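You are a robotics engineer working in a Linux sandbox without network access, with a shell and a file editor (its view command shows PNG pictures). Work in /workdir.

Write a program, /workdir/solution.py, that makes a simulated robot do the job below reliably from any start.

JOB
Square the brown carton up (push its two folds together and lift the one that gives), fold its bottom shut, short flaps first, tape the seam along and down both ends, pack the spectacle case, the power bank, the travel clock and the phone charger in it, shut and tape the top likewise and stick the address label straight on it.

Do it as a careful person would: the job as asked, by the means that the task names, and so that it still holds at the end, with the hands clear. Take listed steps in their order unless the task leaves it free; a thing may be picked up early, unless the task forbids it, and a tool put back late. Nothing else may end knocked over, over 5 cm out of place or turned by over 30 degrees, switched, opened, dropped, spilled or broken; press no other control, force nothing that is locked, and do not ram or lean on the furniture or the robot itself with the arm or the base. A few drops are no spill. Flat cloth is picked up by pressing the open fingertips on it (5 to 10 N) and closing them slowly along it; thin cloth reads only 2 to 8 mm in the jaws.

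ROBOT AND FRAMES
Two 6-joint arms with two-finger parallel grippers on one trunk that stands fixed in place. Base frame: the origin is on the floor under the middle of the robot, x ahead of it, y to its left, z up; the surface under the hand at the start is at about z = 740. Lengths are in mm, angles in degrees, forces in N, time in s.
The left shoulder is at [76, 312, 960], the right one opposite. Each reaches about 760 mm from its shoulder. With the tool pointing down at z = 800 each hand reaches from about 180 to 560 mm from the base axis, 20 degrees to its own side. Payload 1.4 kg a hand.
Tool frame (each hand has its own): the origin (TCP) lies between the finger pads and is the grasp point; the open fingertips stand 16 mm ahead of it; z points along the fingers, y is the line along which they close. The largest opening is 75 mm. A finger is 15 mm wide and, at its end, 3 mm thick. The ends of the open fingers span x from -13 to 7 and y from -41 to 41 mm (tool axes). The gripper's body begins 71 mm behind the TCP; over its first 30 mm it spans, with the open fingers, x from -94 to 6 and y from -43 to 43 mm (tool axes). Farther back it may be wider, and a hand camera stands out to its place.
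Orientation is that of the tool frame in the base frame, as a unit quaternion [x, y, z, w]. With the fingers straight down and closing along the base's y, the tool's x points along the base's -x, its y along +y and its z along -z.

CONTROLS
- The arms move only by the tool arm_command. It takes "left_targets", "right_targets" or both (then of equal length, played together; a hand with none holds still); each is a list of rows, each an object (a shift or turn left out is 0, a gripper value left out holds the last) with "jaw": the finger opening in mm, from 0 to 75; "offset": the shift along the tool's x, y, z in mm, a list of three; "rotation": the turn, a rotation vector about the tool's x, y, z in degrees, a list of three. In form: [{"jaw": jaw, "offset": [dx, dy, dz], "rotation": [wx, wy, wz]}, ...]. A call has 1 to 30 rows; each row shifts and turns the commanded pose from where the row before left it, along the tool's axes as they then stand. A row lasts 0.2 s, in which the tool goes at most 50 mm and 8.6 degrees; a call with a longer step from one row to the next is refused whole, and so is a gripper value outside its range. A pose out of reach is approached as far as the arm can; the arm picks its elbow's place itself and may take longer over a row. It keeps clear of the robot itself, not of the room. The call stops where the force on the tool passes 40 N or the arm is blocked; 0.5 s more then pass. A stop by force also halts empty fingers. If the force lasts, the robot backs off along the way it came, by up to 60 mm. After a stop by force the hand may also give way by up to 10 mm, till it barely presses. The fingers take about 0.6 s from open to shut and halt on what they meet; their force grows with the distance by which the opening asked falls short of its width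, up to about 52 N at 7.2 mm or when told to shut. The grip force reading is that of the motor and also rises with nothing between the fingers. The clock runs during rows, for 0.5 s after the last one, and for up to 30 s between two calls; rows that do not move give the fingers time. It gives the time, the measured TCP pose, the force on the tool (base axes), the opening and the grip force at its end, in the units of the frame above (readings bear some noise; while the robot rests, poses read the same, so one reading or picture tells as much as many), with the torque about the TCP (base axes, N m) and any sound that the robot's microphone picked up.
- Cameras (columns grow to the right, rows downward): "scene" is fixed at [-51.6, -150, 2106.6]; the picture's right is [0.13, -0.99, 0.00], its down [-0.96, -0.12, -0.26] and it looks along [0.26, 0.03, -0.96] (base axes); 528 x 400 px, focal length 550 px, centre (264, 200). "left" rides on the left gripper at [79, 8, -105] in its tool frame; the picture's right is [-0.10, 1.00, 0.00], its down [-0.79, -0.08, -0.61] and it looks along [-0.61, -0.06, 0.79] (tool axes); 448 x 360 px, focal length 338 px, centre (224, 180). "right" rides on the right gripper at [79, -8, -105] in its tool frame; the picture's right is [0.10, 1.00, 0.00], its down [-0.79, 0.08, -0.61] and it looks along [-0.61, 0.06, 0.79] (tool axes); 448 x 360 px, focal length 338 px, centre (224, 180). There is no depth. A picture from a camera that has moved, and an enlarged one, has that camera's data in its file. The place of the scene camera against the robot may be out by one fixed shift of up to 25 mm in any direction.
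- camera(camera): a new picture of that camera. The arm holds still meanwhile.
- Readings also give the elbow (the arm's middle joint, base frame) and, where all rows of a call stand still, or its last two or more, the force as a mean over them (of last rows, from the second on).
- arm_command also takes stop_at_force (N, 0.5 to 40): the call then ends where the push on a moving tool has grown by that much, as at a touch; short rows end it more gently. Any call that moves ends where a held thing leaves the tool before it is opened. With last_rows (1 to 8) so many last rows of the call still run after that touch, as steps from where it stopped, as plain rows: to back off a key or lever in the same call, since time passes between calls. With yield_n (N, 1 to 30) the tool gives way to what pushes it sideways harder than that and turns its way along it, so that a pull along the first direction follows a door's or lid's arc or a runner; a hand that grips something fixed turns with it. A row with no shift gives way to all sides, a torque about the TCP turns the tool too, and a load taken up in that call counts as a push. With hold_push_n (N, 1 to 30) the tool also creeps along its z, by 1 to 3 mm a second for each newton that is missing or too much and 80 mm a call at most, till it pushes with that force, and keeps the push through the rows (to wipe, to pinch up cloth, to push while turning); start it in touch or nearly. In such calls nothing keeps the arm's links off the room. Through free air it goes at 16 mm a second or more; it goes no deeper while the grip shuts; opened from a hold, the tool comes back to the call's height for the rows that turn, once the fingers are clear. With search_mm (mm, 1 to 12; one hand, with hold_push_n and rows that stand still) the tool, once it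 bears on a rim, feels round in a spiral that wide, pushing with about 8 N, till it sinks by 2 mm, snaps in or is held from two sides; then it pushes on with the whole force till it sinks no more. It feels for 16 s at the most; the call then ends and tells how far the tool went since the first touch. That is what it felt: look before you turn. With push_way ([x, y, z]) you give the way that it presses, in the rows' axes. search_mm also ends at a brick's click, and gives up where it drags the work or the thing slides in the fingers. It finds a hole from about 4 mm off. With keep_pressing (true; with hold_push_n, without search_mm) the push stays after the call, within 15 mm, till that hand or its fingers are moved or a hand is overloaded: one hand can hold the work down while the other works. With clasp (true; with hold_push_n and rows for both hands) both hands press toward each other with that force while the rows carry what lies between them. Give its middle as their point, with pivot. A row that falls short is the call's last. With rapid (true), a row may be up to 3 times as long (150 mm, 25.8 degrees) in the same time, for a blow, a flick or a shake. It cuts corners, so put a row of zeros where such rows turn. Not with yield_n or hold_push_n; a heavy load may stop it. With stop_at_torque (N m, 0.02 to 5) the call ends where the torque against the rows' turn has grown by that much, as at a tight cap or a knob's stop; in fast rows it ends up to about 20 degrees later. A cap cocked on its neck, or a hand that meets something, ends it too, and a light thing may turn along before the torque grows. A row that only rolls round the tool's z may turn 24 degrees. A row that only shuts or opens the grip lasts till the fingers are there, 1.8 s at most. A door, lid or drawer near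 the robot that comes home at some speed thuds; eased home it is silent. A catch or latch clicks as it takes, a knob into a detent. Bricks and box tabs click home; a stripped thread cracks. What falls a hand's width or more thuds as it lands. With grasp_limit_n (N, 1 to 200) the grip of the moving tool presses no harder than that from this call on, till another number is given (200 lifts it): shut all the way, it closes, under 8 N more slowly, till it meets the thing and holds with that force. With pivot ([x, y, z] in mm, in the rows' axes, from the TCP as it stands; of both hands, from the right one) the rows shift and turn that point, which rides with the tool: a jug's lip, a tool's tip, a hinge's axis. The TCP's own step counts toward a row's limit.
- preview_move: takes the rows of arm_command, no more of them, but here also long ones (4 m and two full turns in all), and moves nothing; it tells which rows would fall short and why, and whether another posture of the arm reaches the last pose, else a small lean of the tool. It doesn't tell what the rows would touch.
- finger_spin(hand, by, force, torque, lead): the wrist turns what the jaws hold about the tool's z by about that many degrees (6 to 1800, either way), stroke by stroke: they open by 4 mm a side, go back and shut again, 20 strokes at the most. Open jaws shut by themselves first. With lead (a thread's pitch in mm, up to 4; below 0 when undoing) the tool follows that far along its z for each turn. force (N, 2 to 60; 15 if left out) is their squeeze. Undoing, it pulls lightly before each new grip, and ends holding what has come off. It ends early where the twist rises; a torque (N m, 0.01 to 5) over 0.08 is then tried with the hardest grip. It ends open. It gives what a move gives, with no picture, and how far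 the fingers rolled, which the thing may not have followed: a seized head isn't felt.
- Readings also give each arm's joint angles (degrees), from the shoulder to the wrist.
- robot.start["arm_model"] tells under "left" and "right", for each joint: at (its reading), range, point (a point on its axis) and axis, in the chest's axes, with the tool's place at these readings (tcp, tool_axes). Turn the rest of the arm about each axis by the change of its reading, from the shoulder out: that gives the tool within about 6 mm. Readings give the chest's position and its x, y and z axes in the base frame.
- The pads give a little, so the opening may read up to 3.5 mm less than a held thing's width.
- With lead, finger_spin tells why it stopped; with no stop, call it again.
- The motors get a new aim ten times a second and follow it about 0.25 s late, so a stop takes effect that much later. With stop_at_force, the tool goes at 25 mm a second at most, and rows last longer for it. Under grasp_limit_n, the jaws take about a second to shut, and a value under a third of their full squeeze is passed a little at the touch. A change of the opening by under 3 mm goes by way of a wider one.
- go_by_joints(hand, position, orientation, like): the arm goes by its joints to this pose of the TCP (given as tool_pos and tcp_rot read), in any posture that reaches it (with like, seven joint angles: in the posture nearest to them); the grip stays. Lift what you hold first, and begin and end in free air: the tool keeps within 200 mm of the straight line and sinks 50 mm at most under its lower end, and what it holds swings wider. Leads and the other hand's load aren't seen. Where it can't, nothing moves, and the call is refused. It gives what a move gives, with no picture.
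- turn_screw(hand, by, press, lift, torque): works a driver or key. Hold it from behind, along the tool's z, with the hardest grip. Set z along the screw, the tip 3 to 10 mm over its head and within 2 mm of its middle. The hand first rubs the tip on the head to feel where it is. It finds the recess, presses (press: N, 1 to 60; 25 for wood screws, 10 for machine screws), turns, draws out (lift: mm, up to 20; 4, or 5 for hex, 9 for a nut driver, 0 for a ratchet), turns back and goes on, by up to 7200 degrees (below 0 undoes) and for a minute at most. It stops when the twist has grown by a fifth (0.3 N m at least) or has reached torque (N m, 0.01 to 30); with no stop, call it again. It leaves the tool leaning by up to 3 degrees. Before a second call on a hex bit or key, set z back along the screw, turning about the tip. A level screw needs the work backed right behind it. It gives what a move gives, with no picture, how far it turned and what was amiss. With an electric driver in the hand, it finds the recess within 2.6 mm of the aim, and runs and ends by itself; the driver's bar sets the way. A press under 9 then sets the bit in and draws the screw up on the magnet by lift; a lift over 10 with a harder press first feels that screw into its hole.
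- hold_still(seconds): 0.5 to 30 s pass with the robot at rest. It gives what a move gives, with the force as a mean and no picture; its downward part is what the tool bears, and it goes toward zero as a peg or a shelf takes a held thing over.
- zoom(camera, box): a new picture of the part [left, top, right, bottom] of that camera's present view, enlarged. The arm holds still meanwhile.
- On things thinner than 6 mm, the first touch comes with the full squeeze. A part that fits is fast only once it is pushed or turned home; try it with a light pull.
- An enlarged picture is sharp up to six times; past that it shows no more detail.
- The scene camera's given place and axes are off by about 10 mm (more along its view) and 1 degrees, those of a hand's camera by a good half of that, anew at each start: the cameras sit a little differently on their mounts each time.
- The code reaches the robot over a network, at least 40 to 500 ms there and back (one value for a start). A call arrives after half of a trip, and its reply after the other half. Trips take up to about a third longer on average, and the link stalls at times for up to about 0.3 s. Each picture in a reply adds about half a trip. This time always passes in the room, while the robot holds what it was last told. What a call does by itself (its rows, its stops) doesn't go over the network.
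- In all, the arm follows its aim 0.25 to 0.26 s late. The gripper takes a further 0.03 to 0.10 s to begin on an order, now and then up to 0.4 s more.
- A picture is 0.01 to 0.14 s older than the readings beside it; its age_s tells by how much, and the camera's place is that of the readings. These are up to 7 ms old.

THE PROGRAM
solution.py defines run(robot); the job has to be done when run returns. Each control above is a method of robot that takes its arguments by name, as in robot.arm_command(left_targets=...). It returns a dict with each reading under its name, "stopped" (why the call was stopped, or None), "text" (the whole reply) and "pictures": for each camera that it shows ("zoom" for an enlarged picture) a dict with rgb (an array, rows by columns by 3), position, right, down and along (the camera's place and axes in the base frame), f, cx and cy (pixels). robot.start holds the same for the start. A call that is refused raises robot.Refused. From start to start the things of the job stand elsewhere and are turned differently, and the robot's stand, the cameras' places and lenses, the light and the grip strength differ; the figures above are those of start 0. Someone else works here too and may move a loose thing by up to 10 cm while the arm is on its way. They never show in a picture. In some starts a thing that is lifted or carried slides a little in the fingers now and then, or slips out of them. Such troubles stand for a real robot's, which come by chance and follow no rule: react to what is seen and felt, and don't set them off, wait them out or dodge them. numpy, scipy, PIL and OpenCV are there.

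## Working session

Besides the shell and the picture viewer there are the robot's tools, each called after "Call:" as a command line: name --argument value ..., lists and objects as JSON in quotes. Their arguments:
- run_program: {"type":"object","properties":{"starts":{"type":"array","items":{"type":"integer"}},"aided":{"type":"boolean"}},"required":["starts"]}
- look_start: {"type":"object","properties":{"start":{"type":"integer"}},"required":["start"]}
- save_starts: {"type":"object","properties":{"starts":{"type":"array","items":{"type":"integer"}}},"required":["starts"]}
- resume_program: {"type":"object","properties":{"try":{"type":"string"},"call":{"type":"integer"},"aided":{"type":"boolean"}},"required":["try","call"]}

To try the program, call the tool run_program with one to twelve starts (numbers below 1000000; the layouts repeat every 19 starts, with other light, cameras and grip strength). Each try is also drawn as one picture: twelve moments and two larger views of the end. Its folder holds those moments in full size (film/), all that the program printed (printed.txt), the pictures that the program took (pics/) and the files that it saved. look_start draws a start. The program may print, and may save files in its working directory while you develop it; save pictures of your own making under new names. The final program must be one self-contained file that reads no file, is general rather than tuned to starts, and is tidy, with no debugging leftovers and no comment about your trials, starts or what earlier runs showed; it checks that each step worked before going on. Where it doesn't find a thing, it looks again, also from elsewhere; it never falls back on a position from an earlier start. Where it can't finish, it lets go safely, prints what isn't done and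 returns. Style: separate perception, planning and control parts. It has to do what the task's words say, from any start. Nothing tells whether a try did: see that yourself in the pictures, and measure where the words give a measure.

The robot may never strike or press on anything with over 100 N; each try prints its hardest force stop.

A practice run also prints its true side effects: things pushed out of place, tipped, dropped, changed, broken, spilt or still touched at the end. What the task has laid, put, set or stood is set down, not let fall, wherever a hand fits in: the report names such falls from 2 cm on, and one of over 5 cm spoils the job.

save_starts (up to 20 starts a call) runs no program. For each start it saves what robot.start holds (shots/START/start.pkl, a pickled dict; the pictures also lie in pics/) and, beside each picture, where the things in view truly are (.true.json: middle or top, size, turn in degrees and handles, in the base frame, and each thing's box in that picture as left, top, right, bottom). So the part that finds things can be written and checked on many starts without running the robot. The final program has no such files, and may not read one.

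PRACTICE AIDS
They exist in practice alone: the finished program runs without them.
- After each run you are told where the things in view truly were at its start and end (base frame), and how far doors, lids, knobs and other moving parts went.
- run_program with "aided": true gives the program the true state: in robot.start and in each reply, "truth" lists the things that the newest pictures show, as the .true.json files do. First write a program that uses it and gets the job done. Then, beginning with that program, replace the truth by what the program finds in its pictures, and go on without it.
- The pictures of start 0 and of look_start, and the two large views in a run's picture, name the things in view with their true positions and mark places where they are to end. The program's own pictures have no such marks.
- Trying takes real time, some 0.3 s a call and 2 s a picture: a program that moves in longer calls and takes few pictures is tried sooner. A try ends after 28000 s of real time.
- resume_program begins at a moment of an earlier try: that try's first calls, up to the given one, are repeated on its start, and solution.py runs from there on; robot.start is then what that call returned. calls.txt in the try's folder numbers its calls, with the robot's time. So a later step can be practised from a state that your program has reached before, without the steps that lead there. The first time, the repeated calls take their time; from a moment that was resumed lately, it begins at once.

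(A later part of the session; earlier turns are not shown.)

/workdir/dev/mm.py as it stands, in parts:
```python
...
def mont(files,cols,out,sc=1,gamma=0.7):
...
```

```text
truly, at the start (base frame, mm): brown carton middle [340.0, -195.0, 742.0], turned -90.0 degrees; spectacle case middle [423.0, 201.0, 757.0], turned 80.0 degrees; brown carton inside top [295.0, -195.0, 818.0], turned -90.0 degrees; power bank middle [218.0, 106.0, 751.0], turned 9.0 degrees; travel clock middle [421.0, -15.0, 753.0], turned -11.0 degrees; phone charger middle [285.0, 221.0, 754.0], turned 159.0 degrees; address label middle [510.0, 70.0, 815.0], turned -90.0 degrees; brown carton left bottom flap middle [255.0, -160.0, 748.0], turned to 0.0 degrees (shut 90.0, open 0.0); brown carton left wall middle [340.0, -160.0, 748.0], turned to 2.0 degrees (shut 90.0, open 0.0); brown carton front bottom flap middle [251.0, -195.0, 742.0], turned to 0.0 degrees (shut 90.0, open 0.0); label feeder middle [536.0, 70.0, 777.0], turned -90.0 degrees; brown carton left top flap middle [425.0, -160.0, 748.0], turned to 0.0 degrees (shut 90.0, open 0.0); brown carton front top flap middle [429.0, -195.0, 742.0], turned to 0.0 degrees (shut 90.0, open 0.0); brown carton back bottom flap middle [251.0, -345.0, 751.0], turned to 0.0 degrees (shut 90.0, open 0.0); brown carton back wall middle [340.0, -345.0, 751.0], turned to 178.0 degrees (shut 90.0, open 0.0); carton leaflet middle [568.0, -260.0, 883.0], turned -90.0 degrees
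truly, at the end (base frame, mm): brown carton middle [478.0, -122.0, 792.0], turned -89.0 degrees; address label middle [371.0, -122.0, 845.0], turned -179.0 degrees; brown carton right top flap middle [403.0, -198.0, 839.0], turned to 90.0 degrees (shut 90.0, open 0.0); brown carton right wall middle [403.0, -236.0, 792.0], turned to 89.6 degrees (shut 90.0, open 0.0); brown carton back top flap middle [363.0, -125.0, 843.0], turned to 90.3 degrees (shut 90.0, open 0.0); brown carton back wall middle [325.0, -126.0, 792.0], turned to 90.4 degrees (shut 90.0, open 0.0); red tape gun middle [385.0, -591.0, 769.0], turned 5.0 degrees; brown carton front top flap middle [440.0, -123.0, 843.0], turned to 90.2 degrees (shut 90.0, open 0.0); carton leaflet middle [568.0, -260.0, 883.0], turned -90.0 degrees; brown carton left top flap middle [400.0, -50.0, 839.0], turned to 90.0 degrees (shut 90.0, open 0.0); brown carton left wall middle [399.0, -12.0, 792.0], turned to 89.6 degrees (shut 90.0, open 0.0)
truly, parts that move: brown carton left bottom flap turns from 90 (shut) to 0 (open) degrees: 0 at the start, 0 to 154.5 on the way, 89.7 at the end; brown carton left wall turns from 90 (shut) to 0 (open) degrees: 2 at the start, 2 to 135.1 on the way, 89.6 at the end; brown carton front bottom flap turns from 90 (shut) to 0 (open) degrees: 0 at the start, 0 to 90.6 on the way, 90 at the end; brown carton left top flap turns from 90 (shut) to 0 (open) degrees: 0 at the start, 0 to 138.6 on the way, 90 at the end; brown carton front top flap turns from 90 (shut) to 0 (open) degrees: 0 at the start, -3.3 to 90.3 on the way, 90.2 at the end; brown carton back bottom flap turns from 90 (shut) to 0 (open) degrees: 0 at the start, 0 to 90.5 on the way, 90 at the end; brown carton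 back wall turns from 90 (shut) to 0 (open) degrees: 178 at the start, 45 to 178 on the way, 90.4 at the end; brown carton back top flap turns from 90 (shut) to 0 (open) degrees: 0 at the start, 0 to 90.3 on the way, 90.3 at the end
Setback: stopped in row 4 (left hand): the held thing left the tool; the commanded pose is now the measured one
The carton is packed, taped and labelled.

start 217: the program ran to its end; ended at 1714 s after 766 calls; force stops 0; side effects: none; picture: runs/122_start217/film.png
truly, at the start (base frame, mm): spectacle case middle [257.0, 113.0, 757.0], turned -76.0 degrees; brown carton inside top [295.0, -145.0, 818.0], turned -90.0 degrees; power bank middle [233.0, 20.0, 751.0], turned 99.0 degrees; travel clock middle [477.0, 247.0, 753.0], turned -108.0 degrees; phone charger middle [394.0, 265.0, 754.0], turned -91.0 degrees; address label middle [510.0, 120.0, 815.0], turned -90.0 degrees; brown carton left bottom flap middle [255.0, -110.0, 748.0], turned to 0.0 degrees (shut 90.0, open 0.0); brown carton left wall middle [340.0, -110.0, 748.0], turned to 2.0 degrees (shut 90.0, open 0.0); brown carton front bottom flap middle [251.0, -145.0, 742.0], turned to 0.0 degrees (shut 90.0, open 0.0); brown carton left top flap middle [425.0, -110.0, 748.0], turned to 0.0 degrees (shut 90.0, open 0.0); brown carton back wall middle [340.0, -295.0, 751.0], turned to 178.0 degrees (shut 90.0, open 0.0); brown carton back bottom flap middle [251.0, -295.0, 751.0], turned to 0.0 degrees (shut 90.0, open 0.0); brown carton front top flap middle [429.0, -145.0, 742.0], turned to 0.0 degrees (shut 90.0, open 0.0); brown carton back top flap middle [429.0, -295.0, 751.0], turned to 0.0 degrees (shut 90.0, open 0.0); carton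 leaflet middle [569.0, -210.0, 883.0], turned -90.0 degrees; label feeder middle [536.0, 120.0, 777.0], turned -90.0 degrees
truly, at the end (base frame, mm): brown carton middle [479.0, -126.0, 792.0], turned -89.0 degrees; address label middle [373.0, -118.0, 845.0], turned -179.0 degrees; brown carton right top flap middle [404.0, -201.0, 839.0], turned to 89.9 degrees (shut 90.0, open 0.0); brown carton right wall middle [404.0, -239.0, 792.0], turned to 90.0 degrees (shut 90.0, open 0.0); brown carton back top flap middle [364.0, -128.0, 843.0], turned to 90.2 degrees (shut 90.0, open 0.0); red tape gun middle [384.0, -545.0, 769.0], turned 6.0 degrees; brown carton back wall middle [326.0, -128.0, 792.0], turned to 90.0 degrees (shut 90.0, open 0.0); brown carton front top flap middle [441.0, -127.0, 843.0], turned to 90.1 degrees (shut 90.0, open 0.0); carton leaflet middle [569.0, -210.0, 883.0], turned -90.0 degrees; brown carton left top flap middle [401.0, -54.0, 839.0], turned to 89.9 degrees (shut 90.0, open 0.0); label feeder middle [536.0, 120.0, 777.0], turned -90.0 degrees; brown carton left wall middle [401.0, -15.0, 792.0], turned to 90.0 degrees (shut 90.0, open 0.0)
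truly, parts that move: brown carton left bottom flap turns from 90 (shut) to 0 (open) degrees: 0 at the start, 0 to 156.2 on the way, 89.7 at the end; brown carton left wall turns from 90 (shut) to 0 (open) degrees: 2 at the start, 2 to 135 on the way, 90 at the end; brown carton front bottom flap turns from 90 (shut) to 0 (open) degrees: 0 at the start, -1.2 to 90.6 on the way, 90 at the end; brown carton left top flap turns from 90 (shut) to 0 (open) degrees: 0 at the start, 0 to 138.6 on the way, 89.9 at the end; brown carton back wall turns from 90 (shut) to 0 (open) degrees: 178 at the start, 45 to 178 on the way, 90 at the end; brown carton back bottom flap turns from 90 (shut) to 0 (open) degrees: 0 at the start, 0 to 90.6 on the way, 90 at the end; brown carton front top flap turns from 90 (shut) to 0 (open) degrees: 0 at the start, -1.2 to 90.3 on the way, 90.1 at the end; brown carton back top flap turns from 90 (shut) to 0 (open) degrees: 0 at the start, -1.2 to 90.3 on the way, 90.2 at the end
Setback: stopped in row 1 (left hand): the arm was blocked (hand on something outside); the commanded pose is now the measured one
Setback: an arm fell short of its way
The carton is packed, taped and labelled.

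start 218: the program ran to its end; ended at 1614 s after 637 calls; force stops 0; side effects: none; picture: runs/122_start218/film.png
truly, at the start (base frame, mm): brown carton middle [340.0, -145.0, 742.0], turned -90.0 degrees; brown carton inside top [295.0, -145.0, 818.0], turned -90.0 degrees; power bank middle [363.0, 45.0, 751.0], turned 102.0 degrees; travel clock middle [380.0, 220.0, 753.0], turned 115.0 degrees; phone charger middle [497.0, 243.0, 754.0], turned 21.0 degrees; address label middle [510.0, 120.0, 815.0], turned -90.0 degrees; brown carton left wall middle [340.0, -110.0, 748.0], turned to 2.0 degrees (shut 90.0, open 0.0); brown carton left bottom flap middle [255.0, -110.0, 748.0], turned to 0.0 degrees (shut 90.0, open 0.0); brown carton front bottom flap middle [251.0, -145.0, 742.0], turned to 0.0 degrees (shut 90.0, open 0.0); brown carton left top flap middle [425.0, -110.0, 748.0], turned to 0.0 degrees (shut 90.0, open 0.0); brown carton front top flap middle [429.0, -145.0, 742.0], turned to 0.0 degrees (shut 90.0, open 0.0); brown carton back wall middle [340.0, -295.0, 751.0], turned to 178.0 degrees (shut 90.0, open 0.0); brown carton back bottom flap middle [251.0, -295.0, 751.0], turned to 0.0 degrees (shut 90.0, open 0.0); carton leaflet middle [569.0, -210.0, 883.0], turned -90.0 degrees; brown carton back top flap middle [429.0, -295.0, 751.0], turned to 0.0 degrees (shut 90.0, open 0.0); label feeder middle [536.0, 120.0, 777.0], turned -90.0 degrees
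truly, at the end (base frame, mm): brown carton middle [479.0, -121.0, 792.0], turned -89.0 degrees; address label middle [370.0, -112.0, 845.0], turned -179.0 degrees; brown carton right top flap middle [403.0, -196.0, 837.0], turned to 92.9 degrees (shut 90.0, open 0.0); brown carton right wall middle [404.0, -234.0, 792.0], turned to 89.9 degrees (shut 90.0, open 0.0); red tape gun middle [377.0, -545.0, 769.0], turned 7.0 degrees; brown carton back top flap middle [363.0, -123.0, 843.0], turned to 90.3 degrees (shut 90.0, open 0.0); brown carton back wall middle [325.0, -124.0, 792.0], turned to 90.1 degrees (shut 90.0, open 0.0); brown carton front top flap middle [440.0, -121.0, 843.0], turned to 90.2 degrees (shut 90.0, open 0.0); carton leaflet middle [569.0, -210.0, 883.0], turned -90.0 degrees; brown carton left top flap middle [400.0, -49.0, 839.0], turned to 90.0 degrees (shut 90.0, open 0.0); label feeder middle [536.0, 120.0, 777.0], turned -90.0 degrees
truly, parts that move: brown carton left wall turns from 90 (shut) to 0 (open) degrees: 2 at the start, 2 to 135 on the way, 89.9 at the end; brown carton left bottom flap turns from 90 (shut) to 0 (open) degrees: 0 at the start, 0 to 156.3 on the way, 89.7 at the end; brown carton front bottom flap turns from 90 (shut) to 0 (open) degrees: 0 at the start, -0.1 to 90.6 on the way, 90 at the end; brown carton left top flap turns from 90 (shut) to 0 (open) degrees: 0 at the start, 0 to 138.6 on the way, 90 at the end; brown carton front top flap turns from 90 (shut) to 0 (open) degrees: 0 at the start, -0.6 to 90.5 on the way, 90.2 at the end; brown carton back wall turns from 90 (shut) to 0 (open) degrees: 178 at the start, 45 to 178 on the way, 90.1 at the end; brown carton back bottom flap turns from 90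 (shut) to 0 (open) degrees: 0 at the start, 0 to 90.6 on the way, 90 at the end; brown carton back top flap turns from 90 (shut) to 0 (open) degrees: 0 at the start, -1.1 to 90.5 on the way, 90.3 at the end
The carton is packed, taped and labelled.

start 220: the program ran to its end; ended at 1615 s after 688 calls; force stops 0; side effects: none; picture: runs/122_start220/film.png
truly, at the start (base frame, mm): spectacle case middle [265.0, 74.0, 757.0], turned 6.0 degrees; brown carton inside top [287.0, -148.0, 818.0], turned -103.0 degrees; power bank middle [397.0, 42.0, 751.0], turned -171.0 degrees; travel clock middle [344.0, 295.0, 753.0], turned 117.0 degrees; phone charger middle [354.0, 175.0, 754.0], turned -98.0 degrees; address label middle [510.0, 137.0, 815.0], turned -122.0 degrees; brown carton left top flap middle [421.0, -142.0, 748.0], turned to 0.0 degrees (shut 90.0, open 0.0); brown carton front top flap middle [417.0, -177.0, 742.0], turned to 0.0 degrees (shut 90.0, open 0.0); brown carton left wall middle [338.0, -123.0, 748.0], turned to 2.0 degrees (shut 90.0, open 0.0); carton leaflet middle [561.0, -260.0, 883.0], turned -88.0 degrees; brown carton back top flap middle [384.0, -323.0, 751.0], turned to 0.0 degrees (shut 90.0, open 0.0); brown carton back wall middle [298.0, -304.0, 751.0], turned to 178.0 degrees (shut 90.0, open 0.0); brown carton left bottom flap middle [256.0, -105.0, 748.0], turned to 0.0 degrees (shut 90.0, open 0.0); brown carton front bottom flap middle [244.0, -138.0, 742.0], turned to 0.0 degrees (shut 90.0, open 0.0); brown carton right top flap middle [373.0, -357.0, 744.0], turned to -0.0 degrees (shut 90.0, open 0.0); brown carton right wall middle [290.0, -338.0, 744.0], turned to 2.0 degrees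 (shut 90.0, open 0.0)
truly, at the end (base frame, mm): brown carton middle [465.0, -118.0, 792.0], turned -88.0 degrees; address label middle [362.0, -112.0, 845.0], turned -178.0 degrees; brown carton right top flap middle [390.0, -194.0, 839.0], turned to 90.0 degrees (shut 90.0, open 0.0); brown carton right wall middle [391.0, -232.0, 792.0], turned to 89.9 degrees (shut 90.0, open 0.0); brown carton back top flap middle [349.0, -122.0, 843.0], turned to 90.3 degrees (shut 90.0, open 0.0); brown carton back wall middle [311.0, -123.0, 792.0], turned to 90.1 degrees (shut 90.0, open 0.0); brown carton front top flap middle [427.0, -119.0, 843.0], turned to 90.2 degrees (shut 90.0, open 0.0); carton leaflet middle [561.0, -260.0, 883.0], turned -88.0 degrees; red tape gun middle [402.0, -579.0, 769.0], turned -11.0 degrees; brown carton left top flap middle [386.0, -47.0, 839.0], turned to 90.0 degrees (shut 90.0, open 0.0); label feeder middle [532.0, 123.0, 777.0], turned -122.0 degrees; brown carton left wall middle [385.0, -9.0, 792.0], turned to 89.9 degrees (shut 90.0, open 0.0)
truly, parts that move: brown carton left top flap turns from 90 (shut) to 0 (open) degrees: 0 at the start, 0 to 138.6 on the way, 90 at the end; brown carton front top flap turns from 90 (shut) to 0 (open) degrees: 0 at the start, -1.1 to 90.3 on the way, 90.2 at the end; brown carton left wall turns from 90 (shut) to 0 (open) degrees: 2 at the start, 2 to 135 on the way, 89.9 at the end; brown carton back top flap turns from 90 (shut) to 0 (open) degrees: 0 at the start, 0 to 90.3 on the way, 90.3 at the end; brown carton back wall turns from 90 (shut) to 0 (open) degrees: 178 at the start, 45 to 178 on the way, 90.1 at the end; brown carton left bottom flap turns from 90 (shut) to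 0 (open) degrees: 0 at the start, 0 to 153.5 on the way, 89.7 at the end; brown carton front bottom flap turns from 90 (shut) to 0 (open) degrees: 0 at the start, -0.9 to 90.6 on the way, 90 at the end; brown carton right top flap turns from 90 (shut) to 0 (open) degrees: -0 at the start, -0 to 138.7 on the way, 90 at the end
The carton is packed, taped and labelled.

start 221: the program ran to its end; ended at 1540 s after 635 calls; force stops 0; side effects: none; picture: runs/122_start221/film.png
truly, at the start (base frame, mm): spectacle case middle [369.0, 173.0, 757.0], turned 14.0 degrees; brown carton inside top [445.0, -195.0, 818.0], turned -90.0 degrees; power bank middle [445.0, 24.0, 751.0], turned 100.0 degrees; travel clock middle [546.0, 218.0, 753.0], turned -15.0 degrees; phone charger middle [571.0, 114.0, 754.0], turned 31.0 degrees; address label middle [660.0, 70.0, 815.0], turned -90.0 degrees; brown carton left bottom flap middle [405.0, -160.0, 748.0], turned to 0.0 degrees (shut 90.0, open 0.0); brown carton front bottom flap middle [401.0, -195.0, 742.0], turned to 0.0 degrees (shut 90.0, open 0.0); brown carton back bottom flap middle [401.0, -345.0, 751.0], turned to 0.0 degrees (shut 90.0, open 0.0); brown carton left wall middle [490.0, -160.0, 748.0], turned to 2.0 degrees (shut 90.0, open 0.0); brown carton back wall middle [490.0, -345.0, 751.0], turned to 178.0 degrees (shut 90.0, open 0.0); brown carton left top flap middle [575.0, -160.0, 748.0], turned to 0.0 degrees (shut 90.0, open 0.0); brown carton front top flap middle [579.0, -195.0, 742.0], turned to 0.0 degrees (shut 90.0, open 0.0); brown carton back top flap middle [579.0, -345.0, 751.0], turned to 0.0 degrees (shut 90.0, open 0.0)
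truly, at the end (base frame, mm): brown carton middle [498.0, -123.0, 792.0], turned -88.0 degrees; address label middle [392.0, -114.0, 845.0], turned -178.0 degrees; brown carton right top flap middle [424.0, -199.0, 839.0], turned to 89.9 degrees (shut 90.0, open 0.0); brown carton right wall middle [425.0, -237.0, 792.0], turned to 90.0 degrees (shut 90.0, open 0.0); brown carton back top flap middle [383.0, -127.0, 843.0], turned to 90.2 degrees (shut 90.0, open 0.0); brown carton back wall middle [345.0, -128.0, 792.0], turned to 90.0 degrees (shut 90.0, open 0.0); brown carton front top flap middle [460.0, -124.0, 843.0], turned to 90.1 degrees (shut 90.0, open 0.0); brown carton left top flap middle [419.0, -52.0, 839.0], turned to 89.9 degrees (shut 90.0, open 0.0); red tape gun middle [536.0, -589.0, 769.0], turned 6.0 degrees
truly, parts that move: brown carton left bottom flap turns from 90 (shut) to 0 (open) degrees: 0 at the start, 0 to 155.2 on the way, 89.7 at the end; brown carton front bottom flap turns from 90 (shut) to 0 (open) degrees: 0 at the start, 0 to 90.6 on the way, 90 at the end; brown carton back bottom flap turns from 90 (shut) to 0 (open) degrees: 0 at the start, 0 to 90.5 on the way, 90 at the end; brown carton left wall turns from 90 (shut) to 0 (open) degrees: 2 at the start, 2 to 135 on the way, 90 at the end; brown carton back wall turns from 90 (shut) to 0 (open) degrees: 178 at the start, 45 to 178 on the way, 90 at the end; brown carton left top flap turns from 90 (shut) to 0 (open) degrees: 0 at the start, 0 to 138.6 on the way, 89.9 at the end; brown carton front top flap turns from 90 (shut) to 0 (open) degrees: 0 at the start, -4 to 90.3 on the way, 90.1 at the end; brown carton back top flap turns from 90 (shut) to 0 (open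) degrees: 0 at the start, 0 to 90.3 on the way, 90.2 at the end
The carton is packed, taped and labelled.

start 223: the program ran to its end; ended at 1578 s after 676 calls; force stops 0; side effects: none; picture: runs/122_start223/film.png
truly, at the start (base frame, mm): brown carton middle [305.0, -81.0, 742.0], turned -86.0 degrees; spectacle case middle [244.0, 323.0, 757.0], turned -154.0 degrees; brown carton inside top [260.0, -84.0, 818.0], turned -86.0 degrees; power bank middle [243.0, 127.0, 751.0], turned 67.0 degrees; travel clock middle [343.0, 134.0, 753.0], turned -175.0 degrees; phone charger middle [366.0, 260.0, 754.0], turned 108.0 degrees; address label middle [472.0, 150.0, 815.0], turned -80.0 degrees; brown carton left wall middle [303.0, -46.0, 748.0], turned to 2.0 degrees (shut 90.0, open 0.0); brown carton left top flap middle [387.0, -40.0, 748.0], turned to 0.0 degrees (shut 90.0, open 0.0); brown carton front top flap middle [393.0, -75.0, 742.0], turned to 0.0 degrees (shut 90.0, open 0.0); label feeder middle [498.0, 154.0, 777.0], turned -80.0 degrees; brown carton left bottom flap middle [218.0, -51.0, 748.0], turned to 0.0 degrees (shut 90.0, open 0.0); brown carton front bottom flap middle [216.0, -87.0, 742.0], turned to 0.0 degrees (shut 90.0, open 0.0); brown carton back wall middle [314.0, -230.0, 751.0], turned to 178.0 degrees (shut 90.0, open 0.0); brown carton back top flap middle [403.0, -225.0, 751.0], turned to 0.0 degrees (shut 90.0, open 0.0); carton leaflet middle [563.0, -166.0, 883.0], turned -87.0 degrees
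truly, at the end (base frame, mm): brown carton middle [468.0, -122.0, 792.0], turned -89.0 degrees; address label middle [364.0, -117.0, 845.0], turned -179.0 degrees; brown carton right top flap middle [392.0, -197.0, 839.0], turned to 90.0 degrees (shut 90.0, open 0.0); brown carton right wall middle [393.0, -236.0, 792.0], turned to 89.8 degrees (shut 90.0, open 0.0); red tape gun middle [414.0, -474.0, 769.0], turned 6.0 degrees; brown carton back top flap middle [352.0, -125.0, 843.0], turned to 90.3 degrees (shut 90.0, open 0.0); brown carton back wall middle [314.0, -125.0, 792.0], turned to 90.2 degrees (shut 90.0, open 0.0); brown carton front top flap middle [430.0, -123.0, 843.0], turned to 90.2 degrees (shut 90.0, open 0.0); brown carton left top flap middle [390.0, -50.0, 839.0], turned to 90.0 degrees (shut 90.0, open 0.0); carton leaflet middle [564.0, -166.0, 883.0], turned -87.0 degrees; label feeder middle [497.0, 154.0, 777.0], turned -80.0 degrees
truly, parts that move: brown carton left wall turns from 90 (shut) to 0 (open) degrees: 2 at the start, 2 to 135.1 on the way, 89.8 at the end; brown carton left top flap turns from 90 (shut) to 0 (open) degrees: 0 at the start, 0 to 138.6 on the way, 90 at the end; brown carton front top flap turns from 90 (shut) to 0 (open) degrees: 0 at the start, -1.8 to 90.3 on the way, 90.2 at the end; brown carton left bottom flap turns from 90 (shut) to 0 (open) degrees: 0 at the start, 0 to 154.9 on the way, 89.7 at the end; brown carton front bottom flap turns from 90 (shut) to 0 (open) degrees: 0 at the start, 0 to 90.7 on the way, 90 at the end; brown carton back wall turns from 90 (shut) to 0 (open) degrees: 178 at the start, 45 to 178 on the way, 90.2 at the end; brown carton back top flap turns from 90 (shut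) to 0 (open) degrees: 0 at the start, -9.6 to 90.3 on the way, 90.3 at the end; brown carton right top flap turns from 90 (shut) to 0 (open) degrees: -0 at the start, -0 to 138.6 on the way, 90 at the end
Setback: a flap did not go down
The carton is packed, taped and labelled.

start 225: the program ran to its end; ended at 1670 s after 661 calls; force stops 0; side effects: none; picture: runs/122_start225/film.png
truly, at the start (base frame, mm): spectacle case middle [288.0, 232.0, 757.0], turned 174.0 degrees; brown carton inside top [295.0, -195.0, 818.0], turned -90.0 degrees; power bank middle [216.0, 51.0, 751.0], turned 1.0 degrees; travel clock middle [511.0, 181.0, 753.0], turned -37.0 degrees; phone charger middle [401.0, 166.0, 754.0], turned -56.0 degrees; address label middle [510.0, 70.0, 815.0], turned -90.0 degrees; brown carton left wall middle [340.0, -160.0, 748.0], turned to 2.0 degrees (shut 90.0, open 0.0); brown carton left bottom flap middle [255.0, -160.0, 748.0], turned to 0.0 degrees (shut 90.0, open 0.0); brown carton front bottom flap middle [251.0, -195.0, 742.0], turned to 0.0 degrees (shut 90.0, open 0.0); brown carton back wall middle [340.0, -345.0, 751.0], turned to 178.0 degrees (shut 90.0, open 0.0); brown carton left top flap middle [425.0, -160.0, 748.0], turned to 0.0 degrees (shut 90.0, open 0.0); brown carton front top flap middle [429.0, -195.0, 742.0], turned to 0.0 degrees (shut 90.0, open 0.0); brown carton back bottom flap middle [251.0, -345.0, 751.0], turned to 0.0 degrees (shut 90.0, open 0.0); carton leaflet middle [568.0, -260.0, 883.0], turned -90.0 degrees; brown carton back top flap middle [429.0, -345.0, 751.0], turned to 0.0 degrees (shut 90.0, open 0.0); label feeder middle [536.0, 70.0, 777.0], turned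 -90.0 degrees
truly, at the end (base frame, mm): brown carton middle [483.0, -114.0, 792.0], turned -89.0 degrees; address label middle [376.0, -114.0, 845.0], turned -178.0 degrees; brown carton right top flap middle [407.0, -189.0, 839.0], turned to 90.0 degrees (shut 90.0, open 0.0); brown carton right wall middle [408.0, -227.0, 792.0], turned to 89.8 degrees (shut 90.0, open 0.0); brown carton back top flap middle [367.0, -116.0, 843.0], turned to 90.3 degrees (shut 90.0, open 0.0); brown carton back wall middle [329.0, -117.0, 792.0], turned to 90.2 degrees (shut 90.0, open 0.0); red tape gun middle [375.0, -589.0, 769.0], turned 5.0 degrees; brown carton front top flap middle [444.0, -115.0, 843.0], turned to 90.2 degrees (shut 90.0, open 0.0); carton leaflet middle [568.0, -260.0, 883.0], turned -90.0 degrees; brown carton left top flap middle [404.0, -42.0, 839.0], turned to 90.0 degrees (shut 90.0, open 0.0)
truly, parts that move: brown carton left wall turns from 90 (shut) to 0 (open) degrees: 2 at the start, 2 to 135 on the way, 89.8 at the end; brown carton left bottom flap turns from 90 (shut) to 0 (open) degrees: 0 at the start, 0 to 156.3 on the way, 89.7 at the end; brown carton front bottom flap turns from 90 (shut) to 0 (open) degrees: 0 at the start, -0.1 to 90.6 on the way, 90 at the end; brown carton back wall turns from 90 (shut) to 0 (open) degrees: 178 at the start, 45 to 178 on the way, 90.2 at the end; brown carton left top flap turns from 90 (shut) to 0 (open) degrees: 0 at the start, 0 to 138.6 on the way, 90 at the end; brown carton front top flap turns from 90 (shut) to 0 (open) degrees: 0 at the start, -1.5 to 90.3 on the way, 90.2 at the end; brown carton back bottom flap turns from 90 (shut) to 0 (open) degrees: 0 at the start, 0 to 90.6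 on the way, 90 at the end; brown carton back top flap turns from 90 (shut) to 0 (open) degrees: 0 at the start, -1.5 to 90.3 on the way, 90.3 at the end
The carton is packed, taped and labelled.

start 226: the program ran to its end; ended at 1666 s after 706 calls; force stops 0; side effects: none; picture: runs/122_start226/film.png
truly, at the start (base frame, mm): spectacle case middle [544.0, 212.0, 757.0], turned 34.0 degrees; brown carton inside top [394.0, -200.0, 818.0], turned -98.0 degrees; power bank middle [349.0, -17.0, 751.0], turned -18.0 degrees; travel clock middle [403.0, 223.0, 753.0], turned 112.0 degrees; phone charger middle [455.0, 21.0, 754.0], turned -12.0 degrees; address label middle [550.0, 33.0, 815.0], turned -80.0 degrees; brown carton front bottom flap middle [350.0, -194.0, 742.0], turned to 0.0 degrees (shut 90.0, open 0.0); brown carton left bottom flap middle [358.0, -160.0, 748.0], turned to 0.0 degrees (shut 90.0, open 0.0); brown carton back bottom flap middle [330.0, -343.0, 751.0], turned to 0.0 degrees (shut 90.0, open 0.0); brown carton left wall middle [443.0, -171.0, 748.0], turned to 2.0 degrees (shut 90.0, open 0.0); brown carton back wall middle [418.0, -355.0, 751.0], turned to 178.0 degrees (shut 90.0, open 0.0); brown carton front top flap middle [526.0, -218.0, 742.0], turned to 0.0 degrees (shut 90.0, open 0.0); brown carton left top flap middle [527.0, -183.0, 748.0], turned to 0.0 degrees (shut 90.0, open 0.0); brown carton back top flap middle [506.0, -366.0, 751.0], turned to 0.0 degrees (shut 90.0, open 0.0); carton leaflet middle [662.0, -267.0, 883.0], turned -90.0 degrees; label feeder middle [576.0, 38.0, 777.0], turned -80.0 degrees
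truly, at the end (base frame, mm): brown carton middle [487.0, -133.0, 792.0], turned -88.0 degrees; address label middle [380.0, -128.0, 845.0], turned -178.0 degrees; brown carton right top flap middle [412.0, -211.0, 839.0], turned to 90.0 degrees (shut 90.0, open 0.0); brown carton right wall middle [414.0, -249.0, 792.0], turned to 89.2 degrees (shut 90.0, open 0.0); brown carton back top flap middle [371.0, -140.0, 843.0], turned to 90.3 degrees (shut 90.0, open 0.0); brown carton back wall middle [333.0, -141.0, 792.0], turned to 90.8 degrees (shut 90.0, open 0.0); brown carton front top flap middle [449.0, -135.0, 843.0], turned to 90.2 degrees (shut 90.0, open 0.0); brown carton left top flap middle [408.0, -64.0, 839.0], turned to 90.0 degrees (shut 90.0, open 0.0); red tape gun middle [487.0, -610.0, 769.0], turned 22.0 degrees; carton leaflet middle [662.0, -267.0, 883.0], turned -90.0 degrees; brown carton left wall middle [406.0, -25.0, 792.0], turned to 89.2 degrees (shut 90.0, open 0.0)
truly, parts that move: brown carton front bottom flap turns from 90 (shut) to 0 (open) degrees: 0 at the start, 0 to 90.6 on the way, 90 at the end; brown carton left bottom flap turns from 90 (shut) to 0 (open) degrees: 0 at the start, 0 to 155.1 on the way, 89.7 at the end; brown carton back bottom flap turns from 90 (shut) to 0 (open) degrees: 0 at the start, 0 to 90.5 on the way, 90 at the end; brown carton left wall turns from 90 (shut) to 0 (open) degrees: 2 at the start, 2 to 135 on the way, 89.2 at the end; brown carton back wall turns from 90 (shut) to 0 (open) degrees: 178 at the start, 45 to 178 on the way, 90.8 at the end; brown carton front top flap turns from 90 (shut) to 0 (open) degrees: 0 at the start, -2.3 to 90.3 on the way, 90.2 at the end; brown carton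 left top flap turns from 90 (shut) to 0 (open) degrees: 0 at the start, 0 to 138.6 on the way, 90 at the end; brown carton back top flap turns from 90 (shut) to 0 (open) degrees: 0 at the start, 0 to 90.3 on the way, 90.3 at the end
Setback: stopped in row 3 (left hand): the arm was blocked (hand on something outside); the commanded pose is now the measured one
The carton is packed, taped and labelled.

start 227: the program ran to its end; ended at 1686 s after 741 calls; force stops 0; side effects: none; picture: runs/122_start227/film.png
truly, at the start (base frame, mm): brown carton middle [291.0, -139.0, 742.0], turned -80.0 degrees; spectacle case middle [268.0, 314.0, 757.0], turned 154.0 degrees; brown carton inside top [247.0, -147.0, 818.0], turned -80.0 degrees; power bank middle [264.0, 95.0, 751.0], turned -160.0 degrees; travel clock middle [389.0, 119.0, 753.0], turned -149.0 degrees; phone charger middle [381.0, 346.0, 754.0], turned -49.0 degrees; address label middle [535.0, 215.0, 815.0], turned -94.0 degrees; brown carton left wall middle [286.0, -105.0, 748.0], turned to 2.0 degrees (shut 90.0, open 0.0); brown carton left top flap middle [369.0, -90.0, 748.0], turned to 0.0 degrees (shut 90.0, open 0.0); brown carton front top flap middle [379.0, -124.0, 742.0], turned to 0.0 degrees (shut 90.0, open 0.0); brown carton left bottom flap middle [202.0, -119.0, 748.0], turned to 0.0 degrees (shut 90.0, open 0.0); brown carton front bottom flap middle [204.0, -154.0, 742.0], turned to 0.0 degrees (shut 90.0, open 0.0); brown carton back wall middle [316.0, -287.0, 751.0], turned to 178.0 degrees (shut 90.0, open 0.0); brown carton back top flap middle [404.0, -272.0, 751.0], turned to 0.0 degrees (shut 90.0, open 0.0); label feeder middle [561.0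, 213.0, 777.0], turned -94.0 degrees; carton leaflet middle [559.0, -191.0, 883.0], turned -91.0 degrees
truly, at the end (base frame, mm): brown carton middle [473.0, -116.0, 792.0], turned -89.0 degrees; address label middle [367.0, -115.0, 845.0], turned -179.0 degrees; brown carton right top flap middle [398.0, -192.0, 839.0], turned to 90.0 degrees (shut 90.0, open 0.0); brown carton right wall middle [399.0, -231.0, 792.0], turned to 89.6 degrees (shut 90.0, open 0.0); red tape gun middle [361.0, -504.0, 769.0], turned 10.0 degrees; brown carton back top flap middle [358.0, -120.0, 843.0], turned to 90.3 degrees (shut 90.0, open 0.0); brown carton back wall middle [320.0, -121.0, 792.0], turned to 90.4 degrees (shut 90.0, open 0.0); brown carton front top flap middle [435.0, -117.0, 843.0], turned to 90.3 degrees (shut 90.0, open 0.0); carton leaflet middle [559.0, -191.0, 883.0], turned -91.0 degrees; brown carton left top flap middle [395.0, -45.0, 837.0], turned to 92.9 degrees (shut 90.0, open 0.0); label feeder middle [560.0, 213.0, 777.0], turned -94.0 degrees
truly, parts that move: brown carton left wall turns from 90 (shut) to 0 (open) degrees: 2 at the start, 2 to 135 on the way, 89.6 at the end; brown carton left top flap turns from 90 (shut) to 0 (open) degrees: 0 at the start, 0 to 154.2 on the way, 92.9 at the end; brown carton front top flap turns from 90 (shut) to 0 (open) degrees: 0 at the start, -1.5 to 90.5 on the way, 90.3 at the end; brown carton left bottom flap turns from 90 (shut) to 0 (open) degrees: 0 at the start, 0 to 150 on the way, 89.7 at the end; brown carton front bottom flap turns from 90 (shut) to 0 (open) degrees: 0 at the start, 0 to 90.7 on the way, 90 at the end; brown carton back wall turns from 90 (shut) to 0 (open) degrees: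 178 at the start, 45 to 178 on the way, 90.4 at the end; brown carton back top flap turns from 90 (shut) to 0 (open) degrees: 0 at the start, 0 to 90.5 on the way, 90.3 at the end; brown carton back bottom flap turns from 90 (shut) to 0 (open) degrees: 0 at the start, -1.2 to 90.7 on the way, 90 at the end
Setback: the tape did not run on
Setback: stopped in row 3 (left hand): the held thing left the tool; the commanded pose is now the measured one
The carton is packed, taped and labelled.
```

```bash
cd /workdir && cmp solution.py dev/final_122.py && echo same && python3 -c "import sys; sys.path.insert(0,'dev'); from mm import *; fs=[sorted(glob.glob(f'{r}/pics/*_{s}.png'))[-1] for r in sorted(glob.glob('runs/122_*')) for s in ('left','right')]; print(fs); mont(fs[:12],4,'v/a.png',0.9); mont(fs[12:],4,'v/b.png',0.9)"; ls runs/122_* | head -30
```

```text
same
['runs/122_start209/pics/748_left.png', 'runs/122_start209/pics/749_right.png', 'runs/122_start212/pics/798_left.png', 'runs/122_start212/pics/799_right.png', 'runs/122_start214/pics/804_left.png', 'runs/122_start214/pics/805_right.png', 'runs/122_start216/pics/723_left.png', 'runs/122_start216/pics/724_right.png', 'runs/122_start217/pics/825_left.png', 'runs/122_start217/pics/826_right.png', 'runs/122_start218/pics/697_left.png', 'runs/122_start218/pics/698_right.png', 'runs/122_start220/pics/747_left.png', 'runs/122_start220/pics/748_right.png', 'runs/122_start221/pics/694_left.png', 'runs/122_start221/pics/695_right.png', 'runs/122_start223/pics/732_left.png', 'runs/122_start223/pics/733_right.png', 'runs/122_start225/pics/718_left.png', 'runs/122_start225/pics/719_right.png', 'runs/122_start226/pics/762_left.png', 'runs/122_start226/pics/763_right.png', 'runs/122_start227/pics/801_left.png', 'runs/122_start227/pics/802_right.png']
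runs/122_start209:
calls.txt
film
film.png
pics
printed.txt
solution.py

runs/122_start212:
calls.txt
film
film.png
pics
printed.txt
solution.py

runs/122_start214:
calls.txt
film
film.png
pics
printed.txt
solution.py

runs/122_start216:
calls.txt
film
film.png
pics
printed.txt
```

View /workdir/v/a.png

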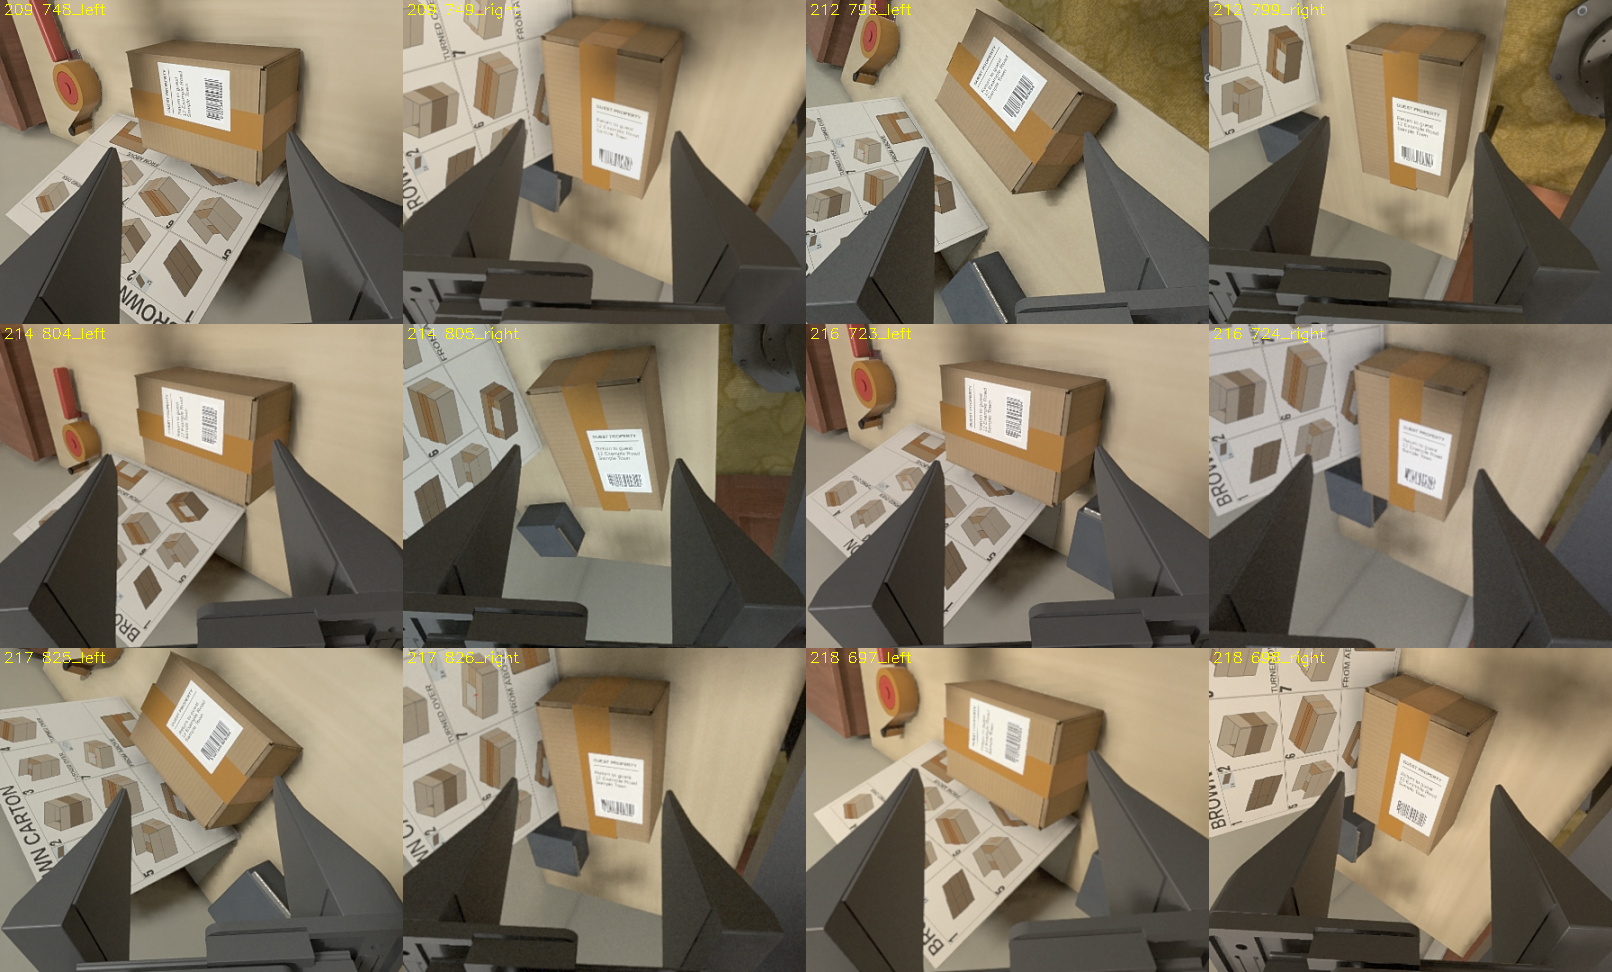

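View /workdir/v/b.png

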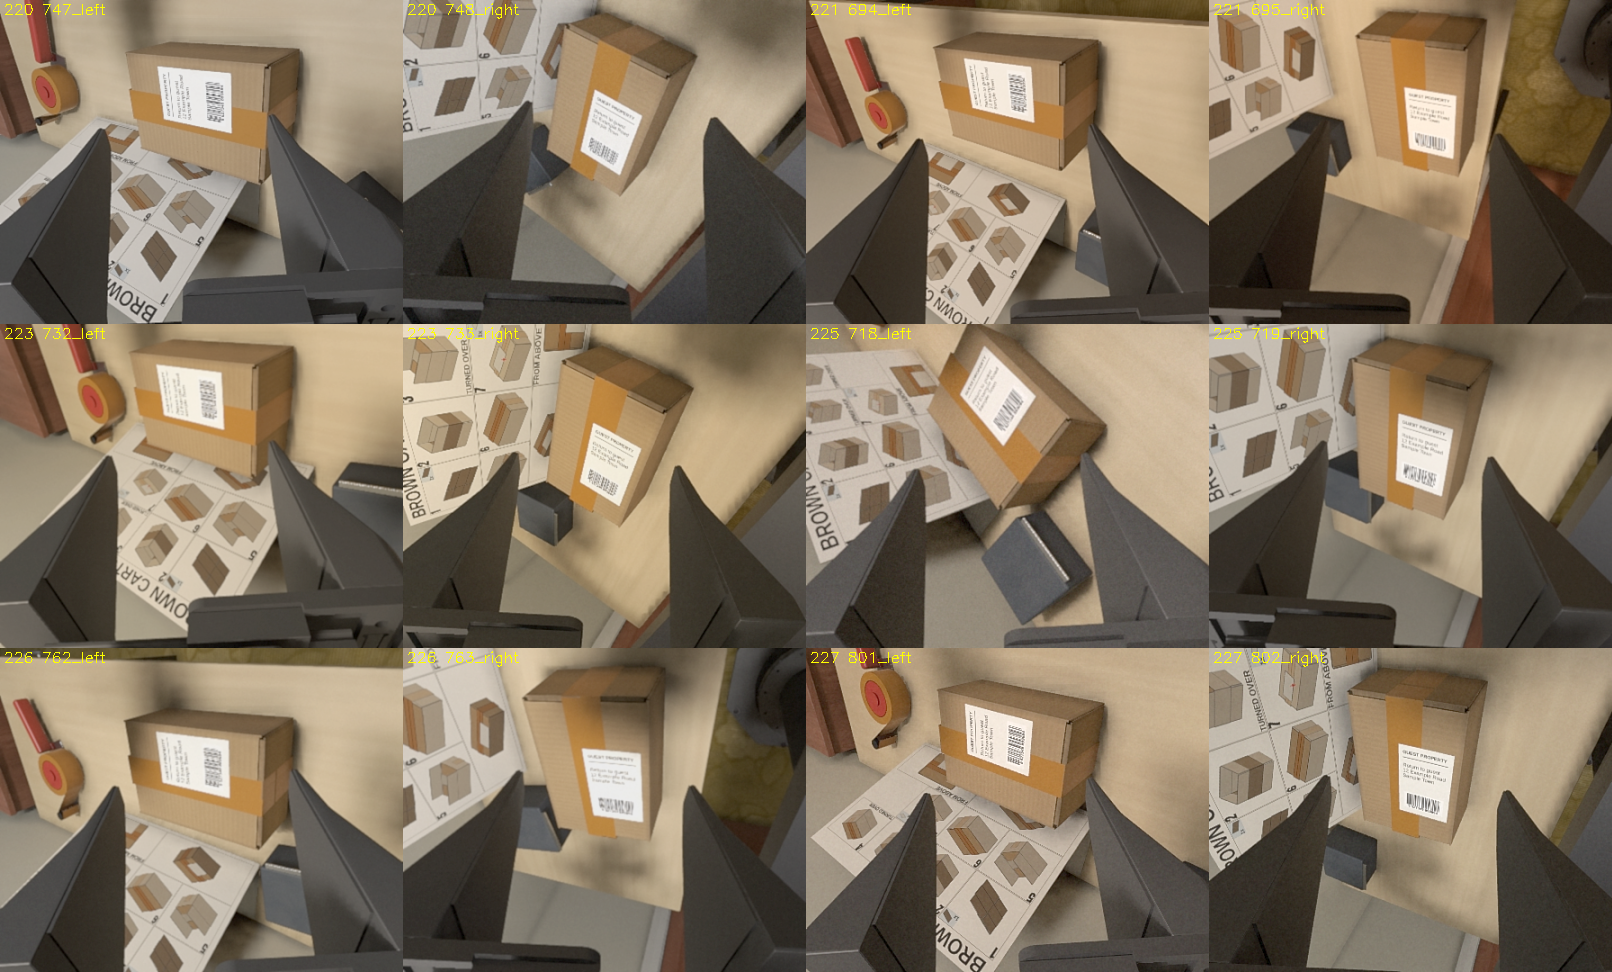

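```bash
cd /workdir && cat runs/122_start209/printed.txt | head -40; sed -n 1,5p runs/122_start209/calls.txt; wc -l runs/122_start209/calls.txt; ls runs/122_start209/pics/*.png | sed 's/.*\///' | tr '\n' ' '; cat dev/mm.py
```

```text
The carton is packed, taped and labelled.
1 1.0 s go_by_joints
2 2.0 s go_by_joints
3 4.9 s arm_command
4 6.5 s arm_command
5 6.7 s camera
690 runs/122_start209/calls.txt
000_left.png 000_right.png 000_scene.png 006_left.png 007_right.png 011_left.png 012_right.png 015_left.png 017_right.png 021_left.png 022_right.png 026_left.png 027_right.png 031_left.png 032_right.png 038_left.png 039_right.png 043_left.png 044_right.png 047_left.png 049_right.png 054_left.png 055_right.png 059_left.png 060_right.png 064_left.png 065_right.png 069_left.png 070_right.png 073_left.png 074_right.png 078_left.png 079_right.png 083_left.png 084_right.png 087_left.png 088_right.png 092_left.png 093_right.png 097_right.png 102_left.png 106_left.png 128_left.png 132_left.png 138_left.png 152_left.png 158_left.png 172_right.png 175_right.png 187_left.png 188_right.png 214_left.png 215_right.png 228_left.png 229_right.png 243_left.png 244_right.png 262_left.png 263_right.png 281_left.png 282_right.png 295_left.png 296_right.png 304_right.png 309_right.png 314_right.png 356_left.png 357_right.png 368_left.png 369_right.png 381_left.png 382_right.png 386_left.png 392_left.png 404_right.png 412_right.png 426_left.png 427_right.png 432_left.png 437_left.png 449_right.png 455_right.png 471_left.png 472_right.png 476_left.png 482_left.png 495_right.png 503_right.png 522_left.png 523_right.png 527_left.png 532_left.png 545_right.png 550_right.png 567_left.png 568_right.png 580_left.png 581_right.png 598_left.png 599_right.png 618_left.png 619_right.png 627_right.png 631_right.png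 638_right.png 683_left.png 684_right.png 688_left.png 698_right.png 722_right.png 725_right.png 734_right.png 745_right.png 748_left.png 749_right.png import glob,cv2,numpy as np
def mont(files,cols,out,sc=1,gamma=0.7):
    ims=[]
    for f in files:
        im=cv2.imread(f); im=cv2.resize(im,None,fx=sc,fy=sc,interpolation=cv2.INTER_AREA)
        im=np.clip(235*(im.astype(float)/np.percentile(im,99))**gamma,0,255).astype(np.uint8)
        cv2.putText(im,f.split('/')[1][-3:]+' '+f.split('/')[-1][:-4],(3,14),0,.5,(0,255,255),1); ims.append(im)
    H,W=ims[0].shape[:2]; rows=(len(ims)+cols-1)//cols
    M=np.zeros((rows*H,cols*W,3),np.uint8)
    for k,i in enumerate(ims): M[k//cols*H:k//cols*H+H,k%cols*W:k%cols*W+W]=i
    cv2.imwrite(out,M)
```

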